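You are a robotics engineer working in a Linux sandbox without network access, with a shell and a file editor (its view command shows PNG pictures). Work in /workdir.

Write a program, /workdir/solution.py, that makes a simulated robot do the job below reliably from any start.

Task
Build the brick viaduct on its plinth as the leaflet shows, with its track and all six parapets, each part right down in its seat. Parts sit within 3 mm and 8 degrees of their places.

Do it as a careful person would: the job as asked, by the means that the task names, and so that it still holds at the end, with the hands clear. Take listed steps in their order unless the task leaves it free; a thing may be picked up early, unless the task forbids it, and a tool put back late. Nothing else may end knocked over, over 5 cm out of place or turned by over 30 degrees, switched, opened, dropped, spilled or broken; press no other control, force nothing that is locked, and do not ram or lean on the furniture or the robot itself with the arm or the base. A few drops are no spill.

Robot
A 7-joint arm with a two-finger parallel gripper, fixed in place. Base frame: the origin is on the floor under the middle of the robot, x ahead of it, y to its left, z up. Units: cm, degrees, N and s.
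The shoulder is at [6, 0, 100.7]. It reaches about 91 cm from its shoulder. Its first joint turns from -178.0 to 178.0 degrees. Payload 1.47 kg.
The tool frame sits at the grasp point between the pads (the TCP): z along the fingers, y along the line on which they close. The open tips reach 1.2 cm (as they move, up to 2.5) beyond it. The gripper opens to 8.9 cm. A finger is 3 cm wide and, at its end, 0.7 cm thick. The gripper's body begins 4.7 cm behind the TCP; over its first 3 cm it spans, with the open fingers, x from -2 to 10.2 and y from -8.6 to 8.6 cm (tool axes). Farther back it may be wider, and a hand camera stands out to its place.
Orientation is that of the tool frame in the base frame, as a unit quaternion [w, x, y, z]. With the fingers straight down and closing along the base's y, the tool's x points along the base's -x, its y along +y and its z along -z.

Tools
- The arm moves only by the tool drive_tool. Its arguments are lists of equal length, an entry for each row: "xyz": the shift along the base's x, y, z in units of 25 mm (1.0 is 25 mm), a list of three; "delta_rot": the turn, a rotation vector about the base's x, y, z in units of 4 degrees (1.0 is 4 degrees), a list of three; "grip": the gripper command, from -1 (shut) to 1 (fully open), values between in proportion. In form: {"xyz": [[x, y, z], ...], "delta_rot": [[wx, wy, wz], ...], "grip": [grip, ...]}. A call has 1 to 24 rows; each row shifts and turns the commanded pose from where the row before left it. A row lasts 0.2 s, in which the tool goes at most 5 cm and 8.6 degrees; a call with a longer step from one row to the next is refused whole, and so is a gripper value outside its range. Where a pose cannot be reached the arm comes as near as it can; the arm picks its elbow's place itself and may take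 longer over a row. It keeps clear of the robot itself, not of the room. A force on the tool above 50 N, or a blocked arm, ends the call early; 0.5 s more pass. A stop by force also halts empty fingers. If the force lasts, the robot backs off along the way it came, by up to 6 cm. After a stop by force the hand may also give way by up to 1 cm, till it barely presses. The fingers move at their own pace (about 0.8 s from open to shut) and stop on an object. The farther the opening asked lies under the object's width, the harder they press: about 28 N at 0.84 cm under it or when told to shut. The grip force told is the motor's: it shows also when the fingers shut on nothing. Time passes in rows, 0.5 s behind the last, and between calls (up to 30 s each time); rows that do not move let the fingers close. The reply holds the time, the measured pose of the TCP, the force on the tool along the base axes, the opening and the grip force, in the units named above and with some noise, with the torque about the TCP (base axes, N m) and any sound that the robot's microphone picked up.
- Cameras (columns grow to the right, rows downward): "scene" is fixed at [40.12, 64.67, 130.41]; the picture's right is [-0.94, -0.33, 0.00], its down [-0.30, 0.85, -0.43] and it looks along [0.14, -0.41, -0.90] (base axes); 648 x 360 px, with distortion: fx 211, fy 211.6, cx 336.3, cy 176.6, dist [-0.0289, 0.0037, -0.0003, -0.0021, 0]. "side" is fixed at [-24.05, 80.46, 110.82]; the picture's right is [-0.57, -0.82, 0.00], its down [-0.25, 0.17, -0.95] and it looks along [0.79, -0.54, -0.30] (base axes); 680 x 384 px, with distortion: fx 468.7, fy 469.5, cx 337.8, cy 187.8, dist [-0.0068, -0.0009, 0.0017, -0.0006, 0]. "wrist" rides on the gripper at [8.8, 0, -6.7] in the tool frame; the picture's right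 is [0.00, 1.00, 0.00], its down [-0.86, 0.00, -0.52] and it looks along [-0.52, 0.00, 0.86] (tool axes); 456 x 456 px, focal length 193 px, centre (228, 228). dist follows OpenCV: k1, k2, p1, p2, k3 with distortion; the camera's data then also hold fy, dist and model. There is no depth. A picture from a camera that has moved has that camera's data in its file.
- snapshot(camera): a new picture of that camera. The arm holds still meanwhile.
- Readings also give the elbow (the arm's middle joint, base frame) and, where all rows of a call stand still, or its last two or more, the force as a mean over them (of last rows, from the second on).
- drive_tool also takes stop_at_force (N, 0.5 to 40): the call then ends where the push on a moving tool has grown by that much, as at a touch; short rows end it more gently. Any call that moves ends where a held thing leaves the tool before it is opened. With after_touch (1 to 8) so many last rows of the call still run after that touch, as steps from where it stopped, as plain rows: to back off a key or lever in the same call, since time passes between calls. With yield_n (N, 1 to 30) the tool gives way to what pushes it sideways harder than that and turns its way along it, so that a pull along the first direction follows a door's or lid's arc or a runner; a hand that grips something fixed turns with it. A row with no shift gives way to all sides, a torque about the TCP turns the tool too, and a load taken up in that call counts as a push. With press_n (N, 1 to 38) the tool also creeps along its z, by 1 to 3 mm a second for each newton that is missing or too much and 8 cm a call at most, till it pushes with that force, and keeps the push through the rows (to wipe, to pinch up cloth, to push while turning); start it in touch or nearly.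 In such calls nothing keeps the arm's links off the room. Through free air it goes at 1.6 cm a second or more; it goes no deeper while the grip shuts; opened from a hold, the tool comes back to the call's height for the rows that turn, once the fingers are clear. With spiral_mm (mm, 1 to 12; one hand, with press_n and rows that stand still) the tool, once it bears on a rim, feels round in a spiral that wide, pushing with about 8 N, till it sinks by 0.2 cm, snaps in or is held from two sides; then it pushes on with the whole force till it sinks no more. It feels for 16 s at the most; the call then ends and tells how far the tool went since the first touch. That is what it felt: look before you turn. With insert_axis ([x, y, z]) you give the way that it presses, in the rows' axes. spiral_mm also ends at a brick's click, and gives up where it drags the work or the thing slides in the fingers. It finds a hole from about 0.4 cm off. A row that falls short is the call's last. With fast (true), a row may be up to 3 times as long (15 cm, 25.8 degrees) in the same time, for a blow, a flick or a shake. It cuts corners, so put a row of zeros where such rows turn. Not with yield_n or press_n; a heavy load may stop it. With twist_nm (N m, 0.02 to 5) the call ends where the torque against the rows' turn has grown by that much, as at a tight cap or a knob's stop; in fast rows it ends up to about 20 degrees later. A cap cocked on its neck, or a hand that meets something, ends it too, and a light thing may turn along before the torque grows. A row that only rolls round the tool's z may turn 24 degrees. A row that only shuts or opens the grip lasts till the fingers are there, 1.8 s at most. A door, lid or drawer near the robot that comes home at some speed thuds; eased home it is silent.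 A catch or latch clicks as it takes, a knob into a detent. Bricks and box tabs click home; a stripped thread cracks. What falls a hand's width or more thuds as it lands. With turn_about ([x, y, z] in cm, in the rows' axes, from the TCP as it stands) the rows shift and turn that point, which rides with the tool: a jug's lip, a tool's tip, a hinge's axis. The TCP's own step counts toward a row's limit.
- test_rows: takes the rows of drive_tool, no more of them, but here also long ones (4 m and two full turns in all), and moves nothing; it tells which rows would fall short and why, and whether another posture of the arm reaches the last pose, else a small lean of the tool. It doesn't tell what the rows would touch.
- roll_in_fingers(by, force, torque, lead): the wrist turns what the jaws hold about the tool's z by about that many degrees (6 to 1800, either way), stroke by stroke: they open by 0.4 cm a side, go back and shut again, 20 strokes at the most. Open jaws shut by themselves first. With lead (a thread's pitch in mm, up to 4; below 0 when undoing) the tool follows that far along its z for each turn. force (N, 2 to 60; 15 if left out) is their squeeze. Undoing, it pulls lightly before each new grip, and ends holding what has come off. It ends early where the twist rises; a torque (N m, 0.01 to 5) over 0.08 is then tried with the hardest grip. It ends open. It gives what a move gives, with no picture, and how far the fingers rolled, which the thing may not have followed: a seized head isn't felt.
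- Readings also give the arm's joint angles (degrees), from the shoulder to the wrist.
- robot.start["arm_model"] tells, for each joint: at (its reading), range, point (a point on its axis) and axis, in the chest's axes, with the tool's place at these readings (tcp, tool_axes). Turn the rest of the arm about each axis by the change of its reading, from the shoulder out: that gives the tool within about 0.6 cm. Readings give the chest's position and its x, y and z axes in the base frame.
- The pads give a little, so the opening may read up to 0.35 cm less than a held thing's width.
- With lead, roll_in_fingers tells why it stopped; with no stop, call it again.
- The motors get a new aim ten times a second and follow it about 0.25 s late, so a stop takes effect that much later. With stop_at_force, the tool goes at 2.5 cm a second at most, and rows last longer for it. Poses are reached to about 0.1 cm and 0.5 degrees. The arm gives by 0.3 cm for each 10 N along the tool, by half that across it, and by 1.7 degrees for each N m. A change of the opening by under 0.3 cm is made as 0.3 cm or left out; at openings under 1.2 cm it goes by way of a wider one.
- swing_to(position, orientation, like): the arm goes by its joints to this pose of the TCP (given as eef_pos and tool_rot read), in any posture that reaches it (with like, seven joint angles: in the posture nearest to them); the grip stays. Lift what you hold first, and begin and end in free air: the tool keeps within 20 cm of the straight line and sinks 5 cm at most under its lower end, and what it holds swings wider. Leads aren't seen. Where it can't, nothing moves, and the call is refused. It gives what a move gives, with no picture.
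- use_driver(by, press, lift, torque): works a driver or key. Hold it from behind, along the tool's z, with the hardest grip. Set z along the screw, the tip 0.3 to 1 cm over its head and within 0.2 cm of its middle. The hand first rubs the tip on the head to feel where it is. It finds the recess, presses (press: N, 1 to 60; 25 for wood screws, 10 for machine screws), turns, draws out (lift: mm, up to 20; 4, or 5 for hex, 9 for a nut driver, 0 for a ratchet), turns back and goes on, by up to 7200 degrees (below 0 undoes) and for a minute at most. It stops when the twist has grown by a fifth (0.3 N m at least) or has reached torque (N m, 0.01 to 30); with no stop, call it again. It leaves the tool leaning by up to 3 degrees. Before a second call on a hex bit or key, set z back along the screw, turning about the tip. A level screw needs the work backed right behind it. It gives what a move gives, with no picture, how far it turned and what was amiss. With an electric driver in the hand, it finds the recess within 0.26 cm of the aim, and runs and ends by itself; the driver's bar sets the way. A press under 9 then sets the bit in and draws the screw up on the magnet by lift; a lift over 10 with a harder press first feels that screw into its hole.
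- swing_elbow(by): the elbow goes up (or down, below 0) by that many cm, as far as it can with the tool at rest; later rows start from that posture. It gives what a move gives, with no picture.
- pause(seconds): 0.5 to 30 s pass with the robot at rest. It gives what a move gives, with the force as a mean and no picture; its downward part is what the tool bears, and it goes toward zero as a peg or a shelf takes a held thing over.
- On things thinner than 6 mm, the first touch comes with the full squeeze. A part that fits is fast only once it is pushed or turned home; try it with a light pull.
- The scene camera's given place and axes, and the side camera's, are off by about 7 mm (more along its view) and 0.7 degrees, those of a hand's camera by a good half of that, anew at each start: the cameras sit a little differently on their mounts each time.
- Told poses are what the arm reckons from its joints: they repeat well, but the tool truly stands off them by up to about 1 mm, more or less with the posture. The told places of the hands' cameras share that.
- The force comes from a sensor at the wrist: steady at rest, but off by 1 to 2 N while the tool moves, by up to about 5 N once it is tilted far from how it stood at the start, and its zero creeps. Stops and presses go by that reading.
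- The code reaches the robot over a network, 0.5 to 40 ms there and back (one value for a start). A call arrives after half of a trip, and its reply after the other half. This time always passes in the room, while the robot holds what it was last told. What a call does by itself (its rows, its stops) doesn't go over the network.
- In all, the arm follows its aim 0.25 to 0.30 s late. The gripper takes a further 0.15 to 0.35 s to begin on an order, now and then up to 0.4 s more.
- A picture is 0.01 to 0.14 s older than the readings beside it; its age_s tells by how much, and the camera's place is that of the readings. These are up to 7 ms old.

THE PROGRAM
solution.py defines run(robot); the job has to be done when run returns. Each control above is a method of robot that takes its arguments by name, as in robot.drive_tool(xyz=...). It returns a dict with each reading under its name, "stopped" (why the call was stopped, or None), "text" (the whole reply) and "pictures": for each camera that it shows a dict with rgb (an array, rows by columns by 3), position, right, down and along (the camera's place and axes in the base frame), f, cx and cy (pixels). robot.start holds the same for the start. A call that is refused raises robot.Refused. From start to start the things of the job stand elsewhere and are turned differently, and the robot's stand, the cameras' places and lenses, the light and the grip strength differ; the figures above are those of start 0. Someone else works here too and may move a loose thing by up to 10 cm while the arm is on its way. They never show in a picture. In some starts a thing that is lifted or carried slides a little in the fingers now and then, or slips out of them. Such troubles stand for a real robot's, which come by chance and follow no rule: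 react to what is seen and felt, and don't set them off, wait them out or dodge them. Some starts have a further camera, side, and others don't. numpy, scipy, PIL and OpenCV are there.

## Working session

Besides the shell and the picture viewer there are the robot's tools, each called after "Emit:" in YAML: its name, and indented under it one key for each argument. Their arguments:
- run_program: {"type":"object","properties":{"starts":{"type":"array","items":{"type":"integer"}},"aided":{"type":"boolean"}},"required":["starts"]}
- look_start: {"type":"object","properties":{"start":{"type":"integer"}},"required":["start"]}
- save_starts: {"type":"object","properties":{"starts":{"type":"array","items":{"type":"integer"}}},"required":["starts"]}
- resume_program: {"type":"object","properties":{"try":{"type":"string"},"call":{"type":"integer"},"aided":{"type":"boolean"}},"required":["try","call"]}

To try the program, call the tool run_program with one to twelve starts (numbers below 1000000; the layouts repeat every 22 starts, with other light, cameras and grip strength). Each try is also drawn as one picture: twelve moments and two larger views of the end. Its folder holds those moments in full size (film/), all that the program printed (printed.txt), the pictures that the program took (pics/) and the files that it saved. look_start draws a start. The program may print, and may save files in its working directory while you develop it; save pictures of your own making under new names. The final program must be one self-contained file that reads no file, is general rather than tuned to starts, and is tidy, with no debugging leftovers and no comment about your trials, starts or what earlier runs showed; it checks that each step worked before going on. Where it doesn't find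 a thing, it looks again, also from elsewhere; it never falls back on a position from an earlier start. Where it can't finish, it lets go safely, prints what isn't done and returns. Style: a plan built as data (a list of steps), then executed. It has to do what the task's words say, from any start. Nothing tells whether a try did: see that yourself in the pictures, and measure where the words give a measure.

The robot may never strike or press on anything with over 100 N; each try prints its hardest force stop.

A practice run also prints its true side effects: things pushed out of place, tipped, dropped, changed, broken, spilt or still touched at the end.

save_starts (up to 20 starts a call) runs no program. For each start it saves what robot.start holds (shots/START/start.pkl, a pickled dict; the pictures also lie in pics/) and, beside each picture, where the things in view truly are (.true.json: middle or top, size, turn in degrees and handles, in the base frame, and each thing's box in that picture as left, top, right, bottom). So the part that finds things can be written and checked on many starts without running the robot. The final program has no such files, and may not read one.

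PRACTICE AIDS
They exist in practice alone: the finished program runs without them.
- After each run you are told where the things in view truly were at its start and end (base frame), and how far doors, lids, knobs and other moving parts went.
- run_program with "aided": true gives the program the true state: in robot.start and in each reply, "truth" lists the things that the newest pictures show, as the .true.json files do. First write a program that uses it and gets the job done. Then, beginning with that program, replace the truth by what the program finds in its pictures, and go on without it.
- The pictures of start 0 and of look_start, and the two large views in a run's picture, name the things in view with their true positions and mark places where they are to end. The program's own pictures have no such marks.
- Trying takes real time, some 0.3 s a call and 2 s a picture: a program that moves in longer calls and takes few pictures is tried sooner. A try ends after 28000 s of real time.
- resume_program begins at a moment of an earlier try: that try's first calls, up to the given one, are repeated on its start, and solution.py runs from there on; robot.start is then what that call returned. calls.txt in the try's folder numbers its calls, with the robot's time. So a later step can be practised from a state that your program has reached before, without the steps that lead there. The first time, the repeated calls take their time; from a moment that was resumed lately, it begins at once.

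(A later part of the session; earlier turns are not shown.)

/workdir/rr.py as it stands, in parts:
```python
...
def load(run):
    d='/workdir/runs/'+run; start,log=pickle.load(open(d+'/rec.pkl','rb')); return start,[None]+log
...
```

Emit:
run_program:
  starts: [350,351,353,354,355,356,357,358,359,360,361,362]
  aided: true

```text
start 350: the program ran to its end; ended at 2524 s after 1517 calls; force stops 0; side effects: none; picture: runs/038_start350/film.png
truly, at the start (base frame, cm): viaduct abutment middle [26.2, 60.1, 81.6], turned -45.0 degrees; viaduct pier middle [13.3, 45.3, 80.6], turned -39.0 degrees; viaduct track middle [31.8, 23.3, 76.3], turned -45.0 degrees; viaduct abutment middle [6.7, 45.8, 81.6], turned -31.0 degrees; viaduct pier middle [9.8, 53.4, 79.4], turned -66.0 degrees; viaduct track middle [43.8, 11.3, 76.3], turned -45.0 degrees; viaduct arch middle [71.4, 14.8, 77.6], turned -45.0 degrees; deck slab middle [27.3, 44.5, 75.8], turned 107.0 degrees; parapet wall middle [72.8, -13.6, 74.8], turned -107.0 degrees; parapet wall middle [63.2, -10.2, 76.4], turned -45.0 degrees; viaduct arch middle [87.1, 5.4, 76.4], turned 75.0 degrees; deck slab middle [17.3, 40.0, 75.8], turned 45.0 degrees; parapet wall middle [57.7, 1.0, 76.4], turned -45.0 degrees; parapet wall middle [68.0, -6.3, 76.0], turned 126.0 degrees; viaduct arch middle [69.7, 4.6, 77.6], turned -45.0 degrees; deck slab middle [22.1, 32.2, 75.8], turned 51.0 degrees
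truly, at the end (base frame, cm): viaduct abutment middle [38.6, 38.5, 83.0], turned -45.0 degrees; viaduct pier middle [45.6, 31.5, 82.0], turned -45.0 degrees; viaduct track middle [53.7, 23.6, 88.5], turned -45.0 degrees; viaduct abutment middle [59.1, 18.0, 83.0], turned 135.0 degrees; viaduct pier middle [52.0, 25.1, 82.0], turned -45.0 degrees; viaduct track middle [44.0, 33.1, 88.5], turned -45.0 degrees; viaduct arch middle [48.8, 28.3, 85.2], turned -45.0 degrees; deck slab middle [48.9, 28.3, 87.8], turned 135.0 degrees; parapet wall middle [47.3, 26.7, 88.8], turned -45.0 degrees; parapet wall middle [50.4, 29.9, 88.8], turned -45.0 degrees; viaduct arch middle [55.2, 21.9, 85.2], turned 135.0 degrees; deck slab middle [42.4, 34.7, 87.8], turned 135.0 degrees; parapet wall middle [40.8, 33.0, 88.8], turned 135.0 degrees; parapet wall middle [53.6, 20.4, 88.8], turned 135.0 degrees; viaduct arch middle [42.4, 34.7, 85.2], turned -45.0 degrees; deck slab middle [55.2, 22.0, 87.8], turned 135.0 degrees
a parapet has left the fingers
a parapet has left the fingers
a parapet has left the fingers
the parapet can be neither grasped nor pushed
the near left parapet does not go into its seat
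the parapet has left the fingers
calls 1517 sim 2524 real 2972 cpu 191

start 351: the program ran to its end; ended at 29 s after 12 calls; force stops 0; side effects: none; picture: runs/038_start351/film.png
truly, at the start (base frame, cm): viaduct abutment middle [61.0, 39.0, 81.6], turned -90.0 degrees; viaduct pier middle [62.7, 24.3, 80.6], turned 5.0 degrees; viaduct track middle [39.0, 9.0, 76.3], turned -90.0 degrees; viaduct abutment middle [54.1, 27.1, 81.6], turned -173.0 degrees; viaduct pier middle [54.9, 21.4, 80.6], turned -98.0 degrees; viaduct track middle [39.0, -8.0, 76.3], turned -90.0 degrees; viaduct arch middle [57.1, -23.1, 77.6], turned 21.0 degrees; deck slab middle [34.8, 44.7, 75.5], turned -56.0 degrees; parapet wall middle [37.5, -25.1, 76.4], turned -90.0 degrees; parapet wall middle [37.5, -36.9, 76.4], turned -90.0 degrees; viaduct arch middle [42.2, -45.7, 76.4], turned -11.0 degrees; deck slab middle [38.3, 32.7, 75.8], turned -104.0 degrees; parapet wall middle [41.5, -25.1, 76.4], turned -90.0 degrees; parapet wall middle [41.5, -36.9, 76.4], turned -90.0 degrees; viaduct arch middle [53.8, -34.2, 77.6], turned 123.0 degrees; deck slab middle [40.5, 22.5, 75.8], turned 0.0 degrees
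truly, at the end (base frame, cm): viaduct abutment middle [61.0, 39.0, 81.6], turned -90.0 degrees; viaduct pier middle [62.7, 24.3, 80.6], turned 5.0 degrees; viaduct track middle [39.0, 9.0, 76.3], turned -90.0 degrees; viaduct abutment middle [54.1, 27.1, 81.6], turned -173.0 degrees; viaduct pier middle [54.9, 21.4, 80.6], turned -98.0 degrees; viaduct track middle [39.0, -8.0, 76.3], turned -90.0 degrees; viaduct arch middle [57.1, -23.1, 77.6], turned 21.0 degrees; deck slab middle [34.8, 44.8, 75.5], turned -56.0 degrees; parapet wall middle [37.5, -25.1, 76.4], turned -90.0 degrees; parapet wall middle [37.5, -36.9, 76.4], turned -90.0 degrees; viaduct arch middle [42.2, -45.7, 76.4], turned -11.0 degrees; deck slab middle [38.3, 32.7, 75.8], turned -104.0 degrees; parapet wall middle [41.5, -25.1, 76.4], turned -90.0 degrees; parapet wall middle [41.5, -36.9, 76.4], turned -90.0 degrees; viaduct arch middle [53.8, -34.2, 77.6], turned 123.0 degrees; deck slab middle [40.5, 22.5, 75.8], turned 0.0 degrees
the hand fell short
given up: the hand fell short
not done: left abutment, right abutment, left pier, right pier, left arch, middle arch, right arch, middle deck, left deck, right deck, left track, right track, far left parapet, far middle parapet, far right parapet, near left parapet, near middle parapet, near right parapet
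calls 12 sim 29 real 26 cpu 4

start 353: the program ran to its end; ended at 3312 s after 2031 calls; force stops 0; side effects: none; picture: runs/038_start353/film.png
truly, at the start (base frame, cm): viaduct abutment middle [34.6, 57.9, 81.6], turned -111.0 degrees; viaduct pier middle [30.4, 50.2, 80.6], turned -45.0 degrees; viaduct track middle [42.4, 19.8, 76.3], turned -45.0 degrees; viaduct abutment middle [45.2, 46.8, 81.6], turned 67.0 degrees; viaduct pier middle [20.7, 56.9, 76.4], turned 56.0 degrees; viaduct track middle [54.4, 7.8, 76.3], turned -45.0 degrees; viaduct arch middle [82.0, 11.3, 77.6], turned -45.0 degrees; deck slab middle [21.1, 45.9, 75.8], turned -57.0 degrees; parapet wall middle [65.5, -5.4, 76.4], turned -45.0 degrees; parapet wall middle [73.8, -13.7, 76.4], turned -45.0 degrees; viaduct arch middle [90.2, 3.2, 77.6], turned -45.0 degrees; deck slab middle [27.9, 36.4, 75.8], turned 45.0 degrees; parapet wall middle [68.3, -2.5, 76.4], turned -45.0 degrees; parapet wall middle [79.6, -10.8, 75.8], turned 141.0 degrees; viaduct arch middle [80.3, 1.1, 77.6], turned -45.0 degrees; deck slab middle [30.3, 26.4, 75.8], turned 28.0 degrees
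truly, at the end (base frame, cm): viaduct abutment middle [49.2, 35.1, 83.0], turned -45.0 degrees; viaduct pier middle [56.2, 28.0, 82.0], turned -45.0 degrees; viaduct track middle [64.2, 20.0, 88.5], turned -46.0 degrees; viaduct abutment middle [69.7, 14.5, 83.0], turned 135.0 degrees; viaduct pier middle [62.6, 21.6, 82.0], turned -45.0 degrees; viaduct track middle [54.7, 29.6, 88.5], turned -46.0 degrees; viaduct arch middle [53.1, 31.2, 85.2], turned 135.0 degrees; deck slab middle [59.4, 24.8, 87.8], turned -46.0 degrees; parapet wall middle [62.9, 25.9, 77.7], turned -42.0 degrees; parapet wall middle [67.4, 20.0, 88.8], turned -45.0 degrees; viaduct arch middle [59.4, 24.9, 85.2], turned 135.0 degrees; deck slab middle [53.1, 31.2, 87.8], turned 134.0 degrees; parapet wall middle [61.1, 26.4, 88.8], turned -46.0 degrees; parapet wall middle [51.4, 29.6, 88.8], turned 134.0 degrees; viaduct arch middle [65.8, 18.4, 85.2], turned -45.0 degrees; deck slab middle [65.8, 18.4, 87.8], turned -45.0 degrees
a arch has left the fingers
the arch has left the fingers
a parapet has left the fingers
a parapet has left the fingers
the far right parapet does not go into its seat
the far right parapet does not go into its seat
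CAP
calls 2032 sim 3312 real 3849 cpu 407

start 354: the program ran to its end; ended at 3301 s after 1957 calls; force stops 0; side effects: none; picture: runs/038_start354/film.png
truly, at the start (base frame, cm): viaduct abutment middle [29.1, 63.7, 81.6], turned -162.0 degrees; viaduct pier middle [12.2, 66.2, 76.4], turned -129.0 degrees; viaduct track middle [35.4, 26.9, 76.3], turned -45.0 degrees; viaduct abutment middle [26.2, 53.0, 81.6], turned -143.0 degrees; viaduct pier middle [37.9, 49.9, 80.6], turned -22.0 degrees; viaduct track middle [47.4, 14.8, 76.3], turned -45.0 degrees; viaduct arch middle [75.0, 18.4, 77.6], turned -45.0 degrees; deck slab middle [11.3, 54.0, 75.4], turned -3.0 degrees; parapet wall middle [58.4, 1.7, 76.4], turned -45.0 degrees; parapet wall middle [66.8, -6.6, 76.4], turned -45.0 degrees; viaduct arch middle [83.1, 10.3, 77.6], turned -45.0 degrees; deck slab middle [20.9, 43.5, 75.8], turned 45.0 degrees; parapet wall middle [80.5, 0.1, 76.0], turned -84.0 degrees; parapet wall middle [69.6, -3.8, 76.4], turned -45.0 degrees; viaduct arch middle [69.9, 9.9, 77.6], turned -17.0 degrees; deck slab middle [26.9, 37.5, 75.8], turned 45.0 degrees
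truly, at the end (base frame, cm): viaduct abutment middle [62.6, 21.6, 83.0], turned 135.0 degrees; viaduct pier middle [55.5, 28.7, 82.0], turned 135.0 degrees; viaduct track middle [57.2, 27.0, 88.5], turned -45.0 degrees; viaduct abutment middle [42.1, 42.1, 83.0], turned -45.0 degrees; viaduct pier middle [49.2, 35.0, 82.0], turned -45.0 degrees; viaduct track middle [47.5, 36.5, 88.5], turned -45.0 degrees; viaduct arch middle [52.4, 31.9, 85.2], turned -45.0 degrees; deck slab middle [52.4, 31.8, 87.8], turned -45.0 degrees; parapet wall middle [52.8, 22.6, 75.5], turned -45.0 degrees; parapet wall middle [47.6, 39.8, 88.8], turned -45.0 degrees; viaduct arch middle [58.8, 25.5, 85.2], turned -45.0 degrees; deck slab middle [58.8, 25.4, 87.8], turned -45.0 degrees; parapet wall middle [50.8, 30.2, 88.8], turned 135.0 degrees; parapet wall middle [60.4, 27.1, 88.8], turned -45.0 degrees; viaduct arch middle [45.9, 38.2, 85.2], turned -45.0 degrees; deck slab middle [45.9, 38.2, 87.8], turned 135.0 degrees
the arch is not where it was
a deck has left the fingers
the deck has left the fingers
a parapet has left the fingers
the parapet has left the fingers
a parapet has left the fingers
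CAP
calls 1958 sim 3301 real 3431 cpu 264

start 355: the program ran to its end; ended at 2159 s after 1305 calls; force stops 0; side effects: none; picture: runs/038_start355/film.png
truly, at the start (base frame, cm): viaduct abutment middle [54.2, 14.2, 81.6], turned 30.0 degrees; viaduct pier middle [52.4, 1.9, 80.6], turned 13.0 degrees; viaduct track middle [34.0, -16.0, 76.3], turned -90.0 degrees; viaduct abutment middle [34.6, 29.5, 76.5], turned 30.0 degrees; viaduct pier middle [53.9, 8.1, 80.6], turned -94.0 degrees; viaduct track middle [34.0, -33.0, 76.3], turned -90.0 degrees; viaduct arch middle [51.4, -50.9, 77.6], turned -174.0 degrees; deck slab middle [31.3, 15.8, 75.8], turned -94.0 degrees; parapet wall middle [32.5, -50.1, 76.4], turned -90.0 degrees; parapet wall middle [33.8, -69.5, 74.8], turned -22.0 degrees; viaduct arch middle [56.0, -61.5, 77.6], turned -90.0 degrees; deck slab middle [35.5, 6.0, 75.8], turned 0.0 degrees; parapet wall middle [36.5, -50.1, 76.4], turned -90.0 degrees; parapet wall middle [36.5, -61.9, 76.4], turned -90.0 degrees; viaduct arch middle [47.4, -61.5, 77.6], turned 69.0 degrees; deck slab middle [37.5, -2.7, 75.8], turned -2.0 degrees
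truly, at the end (base frame, cm): viaduct abutment middle [49.5, -10.0, 83.0], turned -90.0 degrees; viaduct pier middle [49.5, -29.0, 82.0], turned 90.0 degrees; viaduct track middle [49.5, -31.3, 88.5], turned -90.0 degrees; viaduct abutment middle [49.5, -39.0, 83.0], turned 90.0 degrees; viaduct pier middle [49.5, -20.0, 82.0], turned -90.0 degrees; viaduct track middle [49.5, -17.7, 88.5], turned -90.0 degrees; viaduct arch middle [49.5, -15.5, 85.2], turned -90.0 degrees; deck slab middle [49.5, -33.6, 87.8], turned -90.0 degrees; parapet wall middle [51.9, -15.5, 88.8], turned -90.0 degrees; parapet wall middle [47.2, -33.5, 88.8], turned -90.0 degrees; viaduct arch middle [49.5, -33.5, 85.2], turned -90.0 degrees; deck slab middle [49.5, -15.5, 87.8], turned -90.0 degrees; parapet wall middle [51.8, -33.6, 88.8], turned -90.0 degrees; parapet wall middle [51.9, -24.6, 88.8], turned -90.0 degrees; viaduct arch middle [49.5, -24.5, 85.2], turned 90.0 degrees; deck slab middle [49.6, -24.5, 87.8], turned -90.0 degrees
a arch has left the fingers
a parapet has left the fingers
a parapet has left the fingers
the parapet has left the fingers
a parapet has left the fingers
the viaduct is built
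calls 1305 sim 2159 real 2432 cpu 165

start 356: the program ran to its end; ended at 2439 s after 1446 calls; force stops 0; side effects: none; picture: runs/038_start356/film.png
truly, at the start (base frame, cm): viaduct abutment middle [23.5, 50.9, 81.6], turned 43.0 degrees; viaduct pier middle [37.5, 46.5, 80.6], turned -46.0 degrees; viaduct track middle [35.4, 19.8, 76.3], turned -45.0 degrees; viaduct abutment middle [33.5, 39.1, 81.6], turned -83.0 degrees; viaduct pier middle [31.6, 48.0, 80.6], turned -63.0 degrees; viaduct track middle [47.4, 7.8, 76.3], turned -45.0 degrees; viaduct arch middle [75.0, 11.3, 77.6], turned -45.0 degrees; deck slab middle [11.9, 46.7, 75.4], turned 41.0 degrees; parapet wall middle [58.4, -5.4, 76.4], turned -45.0 degrees; parapet wall middle [80.7, -10.8, 74.8], turned 42.0 degrees; viaduct arch middle [85.6, -0.7, 77.0], turned -25.0 degrees; deck slab middle [17.9, 39.2, 75.8], turned -32.0 degrees; parapet wall middle [61.2, -2.5, 76.4], turned -45.0 degrees; parapet wall middle [72.3, -21.0, 74.3], turned 177.0 degrees; viaduct arch middle [73.2, 1.1, 77.6], turned -45.0 degrees; deck slab middle [26.9, 30.4, 75.8], turned 45.0 degrees
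truly, at the end (base frame, cm): viaduct abutment middle [62.6, 14.5, 83.0], turned 135.0 degrees; viaduct pier middle [49.1, 28.0, 82.0], turned -45.0 degrees; viaduct track middle [57.2, 19.9, 88.5], turned -45.0 degrees; viaduct abutment middle [42.1, 35.0, 83.0], turned -45.0 degrees; viaduct pier middle [55.5, 21.6, 82.0], turned -45.0 degrees; viaduct track middle [47.6, 29.6, 88.5], turned -45.0 degrees; viaduct arch middle [46.0, 31.1, 85.2], turned -45.0 degrees; deck slab middle [58.7, 18.4, 87.8], turned 135.0 degrees; parapet wall middle [47.7, 32.7, 88.8], turned -45.0 degrees; parapet wall middle [60.4, 20.0, 88.8], turned -45.0 degrees; viaduct arch middle [58.7, 18.4, 85.2], turned -45.0 degrees; deck slab middle [52.4, 24.7, 87.8], turned -45.0 degrees; parapet wall middle [57.1, 16.8, 88.8], turned 135.0 degrees; parapet wall middle [50.8, 23.2, 88.8], turned -45.0 degrees; viaduct arch middle [52.4, 24.7, 85.2], turned -45.0 degrees; deck slab middle [46.0, 31.1, 87.8], turned -45.0 degrees
the arch is not where it was
a parapet has left the fingers
a parapet has left the fingers
the fingers missed the parapet
a parapet has left the fingers
the viaduct is built
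calls 1446 sim 2439 real 2715 cpu 146

start 357: the program ran to its end; ended at 2102 s after 1281 calls; force stops 0; side effects: none; picture: runs/038_start357/film.png
truly, at the start (base frame, cm): viaduct abutment middle [36.2, 33.9, 81.6], turned -76.0 degrees; viaduct pier middle [29.4, 43.8, 80.6], turned -60.0 degrees; viaduct track middle [38.9, 16.3, 76.3], turned -45.0 degrees; viaduct abutment middle [38.9, 47.4, 81.6], turned -45.0 degrees; viaduct pier middle [35.1, 52.7, 80.6], turned -131.0 degrees; viaduct track middle [50.9, 4.2, 76.3], turned -45.0 degrees; viaduct arch middle [78.5, 7.8, 77.6], turned -45.0 degrees; deck slab middle [15.8, 37.7, 75.8], turned -150.0 degrees; parapet wall middle [61.9, -8.9, 76.4], turned -45.0 degrees; parapet wall middle [70.3, -17.3, 76.4], turned -45.0 degrees; viaduct arch middle [83.6, -17.1, 76.4], turned -119.0 degrees; deck slab middle [24.4, 32.9, 75.8], turned 45.0 degrees; parapet wall middle [64.8, -6.1, 76.4], turned -45.0 degrees; parapet wall middle [85.6, -6.8, 76.0], turned -80.0 degrees; viaduct arch middle [76.7, -2.5, 77.6], turned -45.0 degrees; deck slab middle [30.4, 26.9, 75.8], turned 45.0 degrees
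truly, at the end (base frame, cm): viaduct abutment middle [66.1, 11.0, 83.0], turned 135.0 degrees; viaduct pier middle [59.1, 18.1, 82.0], turned 135.0 degrees; viaduct track middle [60.7, 16.5, 88.5], turned -46.0 degrees; viaduct abutment middle [45.6, 31.5, 83.0], turned -45.0 degrees; viaduct pier middle [52.7, 24.4, 82.0], turned -45.0 degrees; viaduct track middle [51.1, 26.1, 88.5], turned -45.0 degrees; viaduct arch middle [55.9, 21.2, 85.2], turned -45.0 degrees; deck slab middle [55.9, 21.3, 87.8], turned 135.0 degrees; parapet wall middle [57.5, 22.9, 88.8], turned -45.0 degrees; parapet wall middle [47.9, 26.0, 88.8], turned 135.0 degrees; viaduct arch middle [62.2, 14.9, 85.2], turned 135.0 degrees; deck slab middle [49.6, 27.6, 87.8], turned 135.0 degrees; parapet wall middle [51.2, 29.2, 88.8], turned -45.0 degrees; parapet wall middle [60.6, 13.3, 88.8], turned -45.0 degrees; viaduct arch middle [49.5, 27.6, 85.2], turned -45.0 degrees; deck slab middle [62.2, 14.9, 87.8], turned 135.0 degrees
the pier has left the fingers
a parapet has left the fingers
a parapet has left the fingers
the parapet has left the fingers
a pose is out of reach
the parapet has left the fingers
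calls 1281 sim 2102 real 2518 cpu 169

start 358: the program ran to its end; ended at 2931 s after 1717 calls; force stops 0; side effects: none; picture: runs/038_start358/film.png
truly, at the start (base frame, cm): viaduct abutment middle [16.9, 52.4, 81.6], turned 138.0 degrees; viaduct pier middle [16.7, 68.2, 80.6], turned -12.0 degrees; viaduct track middle [28.3, 33.9, 76.3], turned -45.0 degrees; viaduct abutment middle [28.1, 62.4, 81.6], turned 31.0 degrees; viaduct pier middle [27.4, 51.5, 80.6], turned 104.0 degrees; viaduct track middle [40.3, 21.9, 76.3], turned -45.0 degrees; viaduct arch middle [67.9, 25.5, 77.6], turned -45.0 degrees; deck slab middle [6.3, 60.2, 75.8], turned 22.0 degrees; parapet wall middle [51.3, 8.8, 76.4], turned -45.0 degrees; parapet wall middle [59.7, 0.4, 76.4], turned -45.0 degrees; viaduct arch middle [79.8, 12.8, 77.6], turned 41.0 degrees; deck slab middle [9.3, 46.9, 75.8], turned 39.0 degrees; parapet wall middle [68.9, 10.1, 76.0], turned -142.0 degrees; parapet wall middle [66.3, 2.0, 76.0], turned -46.0 degrees; viaduct arch middle [61.6, 12.7, 77.6], turned -144.0 degrees; deck slab middle [19.8, 44.5, 75.8], turned 45.0 degrees
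truly, at the end (base frame, cm): viaduct abutment middle [55.5, 28.6, 83.0], turned 135.0 degrees; viaduct pier middle [42.1, 42.0, 82.0], turned -45.0 degrees; viaduct track middle [40.4, 43.7, 88.5], turned -45.0 degrees; viaduct abutment middle [35.0, 49.1, 83.0], turned -45.0 degrees; viaduct pier middle [48.4, 35.7, 82.0], turned 135.0 degrees; viaduct track middle [50.0, 34.1, 88.5], turned -45.0 degrees; viaduct arch middle [38.9, 45.2, 85.2], turned -45.0 degrees; deck slab middle [45.2, 38.9, 87.8], turned -45.0 degrees; parapet wall middle [40.5, 46.9, 88.8], turned -45.0 degrees; parapet wall middle [49.9, 30.9, 88.8], turned -45.0 degrees; viaduct arch middle [45.2, 38.9, 85.2], turned -45.0 degrees; deck slab middle [38.9, 45.3, 87.8], turned -45.0 degrees; parapet wall middle [37.3, 43.7, 88.8], turned -45.0 degrees; parapet wall middle [53.3, 34.1, 88.8], turned -45.0 degrees; viaduct arch middle [51.6, 32.5, 85.2], turned 135.0 degrees; deck slab middle [51.6, 32.5, 87.8], turned 135.0 degrees
a arch has left the fingers
there is no free way
a parapet has left the fingers
a parapet has left the fingers
the parapet can be neither grasped nor pushed
the parapet has left the fingers
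calls 1717 sim 2931 real 3384 cpu 348

start 359: the program ran to its end; ended at 3311 s after 1811 calls; force stops 0; side effects: none; picture: runs/038_start359/film.png
truly, at the start (base frame, cm): viaduct abutment middle [22.6, 70.7, 81.6], turned -45.0 degrees; viaduct pier middle [15.0, 62.9, 80.6], turned 144.0 degrees; viaduct track middle [28.3, 33.9, 76.3], turned -45.0 degrees; viaduct abutment middle [29.0, 53.1, 81.6], turned 142.0 degrees; viaduct pier middle [25.0, 64.0, 80.6], turned 158.0 degrees; viaduct track middle [40.3, 21.9, 76.3], turned -45.0 degrees; viaduct arch middle [67.9, 25.5, 77.6], turned -45.0 degrees; deck slab middle [6.2, 56.1, 75.8], turned -94.0 degrees; parapet wall middle [51.3, 8.8, 76.4], turned -45.0 degrees; parapet wall middle [67.6, -3.8, 74.8], turned 18.0 degrees; viaduct arch middle [85.6, 14.6, 76.4], turned 62.0 degrees; deck slab middle [13.8, 50.6, 75.8], turned 45.0 degrees; parapet wall middle [54.2, 11.6, 76.4], turned -45.0 degrees; parapet wall middle [62.5, 3.3, 76.4], turned -45.0 degrees; viaduct arch middle [60.1, 20.2, 77.6], turned 45.0 degrees; deck slab middle [19.8, 44.5, 75.8], turned 45.0 degrees
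truly, at the end (base frame, cm): viaduct abutment middle [55.5, 28.6, 83.0], turned 135.0 degrees; viaduct pier middle [42.1, 42.1, 82.0], turned 135.0 degrees; viaduct track middle [50.1, 34.1, 88.5], turned -45.0 degrees; viaduct abutment middle [35.0, 49.1, 83.0], turned -45.0 degrees; viaduct pier middle [48.4, 35.7, 82.0], turned 135.0 degrees; viaduct track middle [40.5, 43.7, 88.5], turned -45.0 degrees; viaduct arch middle [38.9, 45.3, 85.2], turned -45.0 degrees; deck slab middle [45.3, 38.9, 87.8], turned -45.0 degrees; parapet wall middle [53.3, 34.1, 88.8], turned -45.0 degrees; parapet wall middle [55.0, 33.8, 77.7], turned -43.0 degrees; viaduct arch middle [51.7, 32.5, 85.2], turned -45.0 degrees; deck slab middle [38.9, 45.3, 87.8], turned 135.0 degrees; parapet wall middle [43.7, 37.3, 88.8], turned -45.0 degrees; parapet wall middle [47.0, 40.6, 88.8], turned -45.0 degrees; viaduct arch middle [45.3, 38.9, 85.2], turned -45.0 degrees; deck slab middle [51.7, 32.5, 87.8], turned 135.0 degrees
the abutment has left the fingers
the pier has left the fingers
a track has left the fingers
the parapet has left the fingers
a parapet has left the fingers
there is no free way
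CAP
calls 1812 sim 3311 real 3895 cpu 632

start 360: the program ran to its end; ended at 2943 s after 1765 calls; force stops 0; side effects: none; picture: runs/038_start360/film.png
truly, at the start (base frame, cm): viaduct abutment middle [44.5, 6.1, 81.6], turned -96.0 degrees; viaduct pier middle [47.9, 15.3, 80.6], turned -89.0 degrees; viaduct track middle [34.0, -11.0, 76.3], turned -90.0 degrees; viaduct abutment middle [55.5, 12.3, 81.6], turned -15.0 degrees; viaduct pier middle [54.2, 4.5, 80.6], turned 120.0 degrees; viaduct track middle [34.0, -28.0, 76.3], turned -90.0 degrees; viaduct arch middle [56.0, -45.0, 77.6], turned -90.0 degrees; deck slab middle [33.7, 23.4, 75.8], turned 60.0 degrees; parapet wall middle [32.5, -45.1, 76.4], turned -90.0 degrees; parapet wall middle [32.9, -66.2, 74.8], turned -141.0 degrees; viaduct arch middle [50.5, -59.0, 77.6], turned -48.0 degrees; deck slab middle [31.4, 12.4, 75.8], turned 160.0 degrees; parapet wall middle [36.5, -45.1, 76.4], turned -90.0 degrees; parapet wall middle [44.0, -65.9, 74.8], turned -167.0 degrees; viaduct arch middle [47.6, -49.3, 77.6], turned -19.0 degrees; deck slab middle [35.5, 2.5, 75.8], turned 0.0 degrees
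truly, at the end (base frame, cm): viaduct abutment middle [49.5, -5.0, 83.0], turned -90.0 degrees; viaduct pier middle [49.5, -15.0, 82.0], turned -90.0 degrees; viaduct track middle [49.6, -12.7, 88.5], turned -90.0 degrees; viaduct abutment middle [49.5, -34.0, 83.0], turned 90.0 degrees; viaduct pier middle [49.6, -24.0, 82.0], turned 90.0 degrees; viaduct track middle [49.6, -26.3, 88.5], turned -90.0 degrees; viaduct arch middle [49.6, -10.5, 85.2], turned -90.0 degrees; deck slab middle [49.6, -19.5, 87.8], turned 90.0 degrees; parapet wall middle [47.3, -10.5, 88.8], turned -90.0 degrees; parapet wall middle [51.9, -28.5, 88.8], turned -89.0 degrees; viaduct arch middle [49.6, -28.5, 85.2], turned -90.0 degrees; deck slab middle [49.6, -28.5, 87.8], turned 91.0 degrees; parapet wall middle [51.8, -10.5, 88.8], turned -90.0 degrees; parapet wall middle [47.3, -28.5, 88.8], turned 91.0 degrees; viaduct arch middle [49.6, -19.5, 85.2], turned -90.0 degrees; deck slab middle [49.6, -10.5, 87.8], turned -90.0 degrees
a track has left the fingers
a parapet has left the fingers
a parapet has left the fingers
the fingers missed the parapet
a pose is out of reach
a pose is out of reach
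calls 1765 sim 2943 real 3382 cpu 255

start 361: the program ran to its end; ended at 1757 s after 1062 calls; force stops 0; side effects: none; picture: runs/038_start361/film.png
truly, at the start (base frame, cm): viaduct abutment middle [29.7, 56.6, 81.6], turned -45.0 degrees; viaduct pier middle [16.6, 52.7, 79.4], turned -24.0 degrees; viaduct track middle [35.4, 19.8, 76.3], turned -45.0 degrees; viaduct abutment middle [32.8, 38.8, 81.6], turned 41.0 degrees; viaduct pier middle [41.3, 46.7, 80.6], turned 40.0 degrees; viaduct track middle [47.4, 7.8, 76.3], turned -45.0 degrees; viaduct arch middle [68.5, 7.8, 77.6], turned 55.0 degrees; deck slab middle [10.2, 39.3, 75.8], turned 56.0 degrees; parapet wall middle [58.4, -5.4, 76.4], turned -45.0 degrees; parapet wall middle [81.7, -9.9, 74.8], turned 63.0 degrees; viaduct arch middle [87.3, -1.5, 77.0], turned -4.0 degrees; deck slab middle [28.4, 45.3, 75.8], turned 51.0 degrees; parapet wall middle [61.2, -2.5, 76.4], turned -45.0 degrees; parapet wall middle [69.6, -10.9, 76.4], turned -45.0 degrees; viaduct arch middle [73.2, 1.1, 77.6], turned -45.0 degrees; deck slab middle [26.9, 30.4, 75.8], turned 45.0 degrees
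truly, at the end (base frame, cm): viaduct abutment middle [42.1, 35.0, 83.0], turned -45.0 degrees; viaduct pier middle [49.2, 27.9, 82.0], turned -45.0 degrees; viaduct track middle [57.1, 19.9, 88.5], turned -45.0 degrees; viaduct abutment middle [62.6, 14.5, 83.0], turned 135.0 degrees; viaduct pier middle [55.5, 21.5, 82.0], turned -45.0 degrees; viaduct track middle [47.6, 29.5, 88.5], turned -46.0 degrees; viaduct arch middle [52.4, 24.7, 85.2], turned 135.0 degrees; deck slab middle [52.3, 24.7, 87.8], turned 135.0 degrees; parapet wall middle [47.7, 32.7, 88.8], turned -45.0 degrees; parapet wall middle [57.1, 16.7, 88.8], turned -45.0 degrees; viaduct arch middle [58.7, 18.4, 85.2], turned -45.0 degrees; deck slab middle [46.0, 31.1, 87.8], turned 135.0 degrees; parapet wall middle [60.3, 19.9, 88.8], turned -45.0 degrees; parapet wall middle [44.4, 29.5, 88.8], turned 135.0 degrees; viaduct arch middle [46.0, 31.1, 85.2], turned -45.0 degrees; deck slab middle [58.7, 18.3, 87.8], turned 135.0 degrees
the deck has left the fingers
a parapet has left the fingers
a parapet has left the fingers
a parapet has left the fingers
the viaduct is built
calls 1062 sim 1757 real 2009 cpu 119

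start 362: the program ran to its end; ended at 3300 s after 2286 calls; force stops 0; side effects: none; picture: runs/038_start362/film.png
truly, at the start (base frame, cm): viaduct abutment middle [32.0, 45.7, 81.6], turned -115.0 degrees; viaduct pier middle [26.2, 60.4, 80.6], turned -73.0 degrees; viaduct track middle [35.4, 26.9, 76.3], turned -45.0 degrees; viaduct abutment middle [39.5, 53.9, 81.6], turned 100.0 degrees; viaduct pier middle [33.1, 58.7, 80.6], turned 50.0 degrees; viaduct track middle [47.4, 14.8, 76.3], turned -45.0 degrees; viaduct arch middle [75.0, 18.4, 77.6], turned -45.0 degrees; deck slab middle [11.5, 46.5, 75.8], turned -153.0 degrees; parapet wall middle [58.4, 1.7, 76.4], turned -45.0 degrees; parapet wall middle [66.8, -6.6, 76.4], turned -45.0 degrees; viaduct arch middle [81.3, 3.5, 77.6], turned 64.0 degrees; deck slab middle [20.9, 43.5, 75.8], turned 45.0 degrees; parapet wall middle [61.2, 4.5, 76.4], turned -45.0 degrees; parapet wall middle [74.7, -10.6, 74.8], turned 41.0 degrees; viaduct arch middle [73.2, 8.1, 77.6], turned -45.0 degrees; deck slab middle [26.9, 37.5, 75.8], turned 45.0 degrees
truly, at the end (base frame, cm): viaduct abutment middle [42.1, 42.1, 83.0], turned -45.0 degrees; viaduct pier middle [49.2, 35.0, 82.0], turned -45.0 degrees; viaduct track middle [47.7, 36.7, 88.5], turned -45.0 degrees; viaduct abutment middle [62.6, 21.6, 83.0], turned 135.0 degrees; viaduct pier middle [55.6, 28.6, 82.0], turned 135.0 degrees; viaduct track middle [57.2, 27.0, 88.5], turned -45.0 degrees; viaduct arch middle [52.5, 31.8, 85.2], turned -45.0 degrees; deck slab middle [52.5, 31.8, 87.8], turned 135.0 degrees; parapet wall middle [47.6, 39.9, 88.8], turned -45.0 degrees; parapet wall middle [20.1, 50.4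, 76.0], turned 75.0 degrees; viaduct arch middle [58.8, 25.5, 85.2], turned 135.0 degrees; deck slab middle [46.0, 38.3, 87.8], turned 135.0 degrees; parapet wall middle [61.4, 38.9, 75.5], turned -144.0 degrees; parapet wall middle [54.1, 33.4, 88.8], turned -45.0 degrees; viaduct arch middle [46.0, 38.3, 85.2], turned -45.0 degrees; deck slab middle [58.8, 25.5, 87.8], turned 135.0 degrees
a deck has left the fingers
a parapet has left the fingers
a parapet has left the fingers
the near middle parapet does not go into its seat
the near middle parapet does not go into its seat
the near middle parapet does not go into its seat
CAP
calls 2287 sim 3300 real 3978 cpu 134
```

```bash
cd /workdir && cat runs/038_start351/diag.txt | cut -c1-260; cat runs/038_start351/calls.txt | cut -c1-200; python - <<'E'
import rr,numpy as np
np.set_printoptions(precision=1,suppress=True)
st,log=rr.load('038_start351')
print(st['eef_pos'],st['tool_rot'],st['joint angles'],st['chest position'],list(st['pictures']))
for n,k,o in log:
    if isinstance(o,str): print(n,'REFUSED',o[:200]); continue
    print(n,{a:(np.round(b,1).tolist() if a!='xyz' and a!='delta_rot' and a!='grip' else np.round(np.sum(b,0),1).tolist()) for a,b in k.items() if a!='camera'},'->',o['eef_pos'],o['joint angles'],o['stopped'])
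    if n=='drive_tool': print('    ',o['text'][:400])
E
```

```text
   9   23 !! the hand fell short
  10   26 !! given up: the hand fell short
  12   29 !! not done: left abutment, right abutment, left pier, right pier, left arch, middle arch, right arch, middle deck, left deck, right deck, left track, right track, far left parapet, far middle parapet, far right parapet, near left parapet, near middl
1 8.7 s swing_to
2 8.7 s snapshot
3 14.8 s swing_to
4 14.8 s snapshot
5 16.5 s swing_to
6 16.5 s snapshot
7 19.9 s drive_tool
8 22.0 s swing_to
9 23.2 s drive_tool
10 26.1 s drive_tool
11 27.1 s drive_tool
12 29.0 s drive_tool
[39.09, 1.75, 108.7] [0.001, 0.0, 1.0, 0.001] [85.1, -57.5, -46.2, 120.4, -38.7, 103.3, -134.7] [-0.02, -0.01, 100.68] ['scene', 'wrist', 'side']Traceback (most recent call last):
  File "<stdin>", line 5, in <module>
TypeError: cannot unpack non-iterable NoneType object
```

View /workdir/runs/038_start351/film.png

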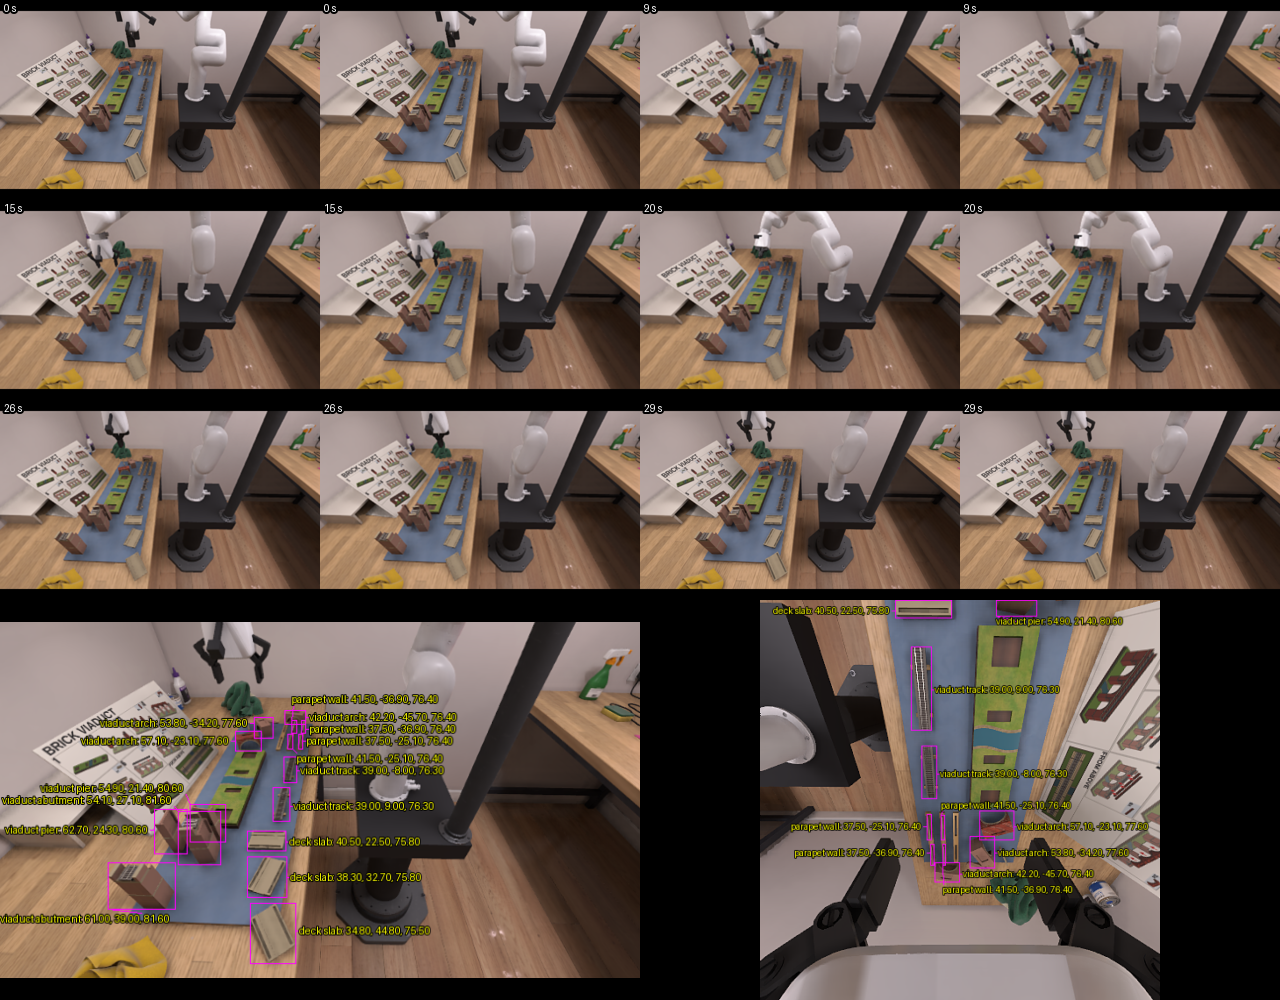

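```bash
cd /workdir && cat > q32.py <<'E'
import rr,sys,numpy as np
np.set_printoptions(precision=1,suppress=True)
st,log=rr.load(sys.argv[1])
for i in range(int(sys.argv[2]),int(sys.argv[3])+1):
    n,k,o=log[i]
    if isinstance(o,str): print(i,n,'REFUSED',o[:200]); continue
    print(i,n,{a:(np.round(b,1).tolist() if a not in('xyz','delta_rot','grip') else (np.round(np.sum(b,0)*{'xyz':2.5,'delta_rot':4,'grip':0}[a],1).tolist(),len(b))) for a,b in k.items() if a not in('camera','grip')},'->',o['eef_pos'],o['joint angles'],o['stopped'])
    if n=='drive_tool' and len(sys.argv)>4: print('    ',o['text'][:int(sys.argv[4])].replace('\n',' '))
E
python q32.py 038_start351 1 12 300
```

```text
1 swing_to {'position': [50.7, -10.8, 93.3], 'orientation': [0.0, 0.0, 1.0, 0.0], 'like': [-13.6, 0.3, 0.0, 122.3, 0.0, 57.3, 166.4]} -> [50.74, -10.86, 93.33] [-2.5, 0.5, -11.2, 122.1, 0.0, 57.5, 166.4] NoneTraceback (most recent call last):
  File "/workdir/q32.py", line 7, in <module>
    print(i,n,{a:(np.round(b,1).tolist() if a not in('xyz','delta_rot','grip') else (np.round(np.sum(b,0)*{'xyz':2.5,'delta_rot':4,'grip':0}[a],1).tolist(),len(b))) for a,b in k.items() if a not in('camera','grip')},'->',o['eef_pos'],o['joint angles'],o['stopped'])
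                                                                                                                                                                                                                             ~^^^^^^^^^^^
KeyError: 'eef_pos'
```

```bash
cd /workdir && sed -i "s/    if isinstance(o,str)/    if n=='snapshot': continue\n    if isinstance(o,str)/" q32.py && python q32.py 038_start351 1 12 300
```

```text
1 swing_to {'position': [50.7, -10.8, 93.3], 'orientation': [0.0, 0.0, 1.0, 0.0], 'like': [-13.6, 0.3, 0.0, 122.3, 0.0, 57.3, 166.4]} -> [50.74, -10.86, 93.33] [-2.5, 0.5, -11.2, 122.1, 0.0, 57.5, 166.4] None
3 swing_to {'position': [58.2, -3.1, 93.3], 'orientation': [0.0, 0.6, 0.8, 0.0], 'like': [-3.4, 11.8, 0.0, 108.0, 0.0, 60.2, -103.4]} -> [58.19, -3.13, 93.32] [-4.4, 11.8, 1.0, 108.1, -0.2, 60.2, -103.3] None
5 swing_to {'position': [58.2, -26.2, 89.1], 'orientation': [-0.3, 0.7, 0.6, 0.3], 'like': [-42.4, 47.0, 0.0, 68.1, 39.0, 94.3, -129.9]} -> [58.17, -26.15, 89.16] [-43.0, 47.2, 0.9, 67.9, 38.5, 94.3, -129.9] None
7 drive_tool {'xyz': ([0.0, 0.0, 0.0], 1), 'delta_rot': ([0.0, 0.0, 0.0], 1)} -> [58.13, -26.14, 89.16] [-43.0, 47.1, 0.9, 68.0, 38.4, 94.3, -129.9] None
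     t: 19.9 eef_pos: [58.13, -26.14, 89.16] tool_rot: [-0.262, 0.699, 0.588, 0.312] wrist_force: [-0.2, 0.2, 0.6] mean force: [-0.23, 0.18, 0.55] ft_torque: [-0.08, 0.05, 0.03] width: 0.0 grip_force: 22.9 joint angles: [-43.0, 47.1, 0.9, 68.0, 38.4, 94.3, -129.9] elbow: [24.41, -17.0, 116.81] joints all
8 swing_to {'position': [46.8, -0.9, 83.9], 'orientation': [-0.0, 0.7, 0.7, 0.0], 'like': [-1.3, 0.1, 0.0, 140.1, 0.0, 39.8, -91.8]} -> [46.72, -0.91, 83.94] [-5.8, 0.1, 4.6, 140.1, -0.2, 39.9, -91.7] None
9 drive_tool {'xyz': ([0.0, 0.0, -8.0], 3), 'delta_rot': ([0.0, 0.0, 0.0], 3)} -> [46.9, -0.97, 77.6] [-1.5, 9.9, 0.2, 141.6, -0.1, 28.4, -91.8] None
     t: 23.2 eef_pos: [46.9, -0.97, 77.6] tool_rot: [0.001, 0.703, 0.711, 0.001] wrist_force: [-15.9, -1.3, 40.1] ft_torque: [0.02, 0.36, 0.03] width: 0.0 grip_force: 22.0 joint angles: [-1.5, 9.9, 0.2, 141.6, -0.1, 28.4, -91.8] elbow: [16.2, -0.3, 128.69] joints allow a turn about the tool's z of: [310.
10 drive_tool {'xyz': ([0.0, 0.0, 31.1], 12), 'delta_rot': ([0.0, 0.0, 0.0], 12)} -> [46.72, -0.89, 107.03] [-1.1, -13.8, -0.1, 114.4, -0.1, 79.6, -91.7] None
     t: 26.1 eef_pos: [46.72, -0.89, 107.03] tool_rot: [-0.001, 0.703, 0.711, -0.001] wrist_force: [-0.2, -0.1, 0.0] ft_torque: [0.02, -0.04, 0.0] width: 0.0 grip_force: 22.9 joint angles: [-1.1, -13.8, -0.1, 114.4, -0.1, 79.6, -91.7] elbow: [4.1, -0.01, 130.39] joints allow a turn about the tool's z of:
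11 drive_tool {'xyz': ([0.0, 0.0, 1.7], 2), 'delta_rot': ([0.0, 0.0, 0.0], 2)} -> [46.76, -0.87, 108.71] [-1.0, -13.6, -0.1, 111.5, -0.1, 82.3, -91.7] None
     t: 27.1 eef_pos: [46.76, -0.87, 108.71] tool_rot: [-0.001, 0.703, 0.711, -0.001] wrist_force: [0.0, 0.1, -0.3] ft_torque: [-0.03, -0.01, 0.0] width: 0.0 grip_force: 22.5 joint angles: [-1.0, -13.6, -0.1, 111.5, -0.1, 82.3, -91.7] elbow: [4.21, 0.01, 130.4] joints allow a turn about the tool's z of: 
12 drive_tool {'xyz': ([0.0, 0.0, 0.0], 1), 'delta_rot': ([0.0, 0.0, 0.0], 1)} -> [46.76, -0.87, 108.71] [-1.0, -13.6, -0.1, 111.4, -0.1, 82.3, -91.7] None
     t: 29.0 eef_pos: [46.76, -0.87, 108.71] tool_rot: [-0.001, 0.703, 0.711, -0.001] wrist_force: [-0.1, 0.2, -0.3] mean force: [-0.06, 0.12, -0.17] ft_torque: [-0.02, -0.02, 0.01] width: 8.88 grip_force: 0.1 joint angles: [-1.0, -13.6, -0.1, 111.4, -0.1, 82.3, -91.7] elbow: [4.21, 0.01, 130.4] joints a
```

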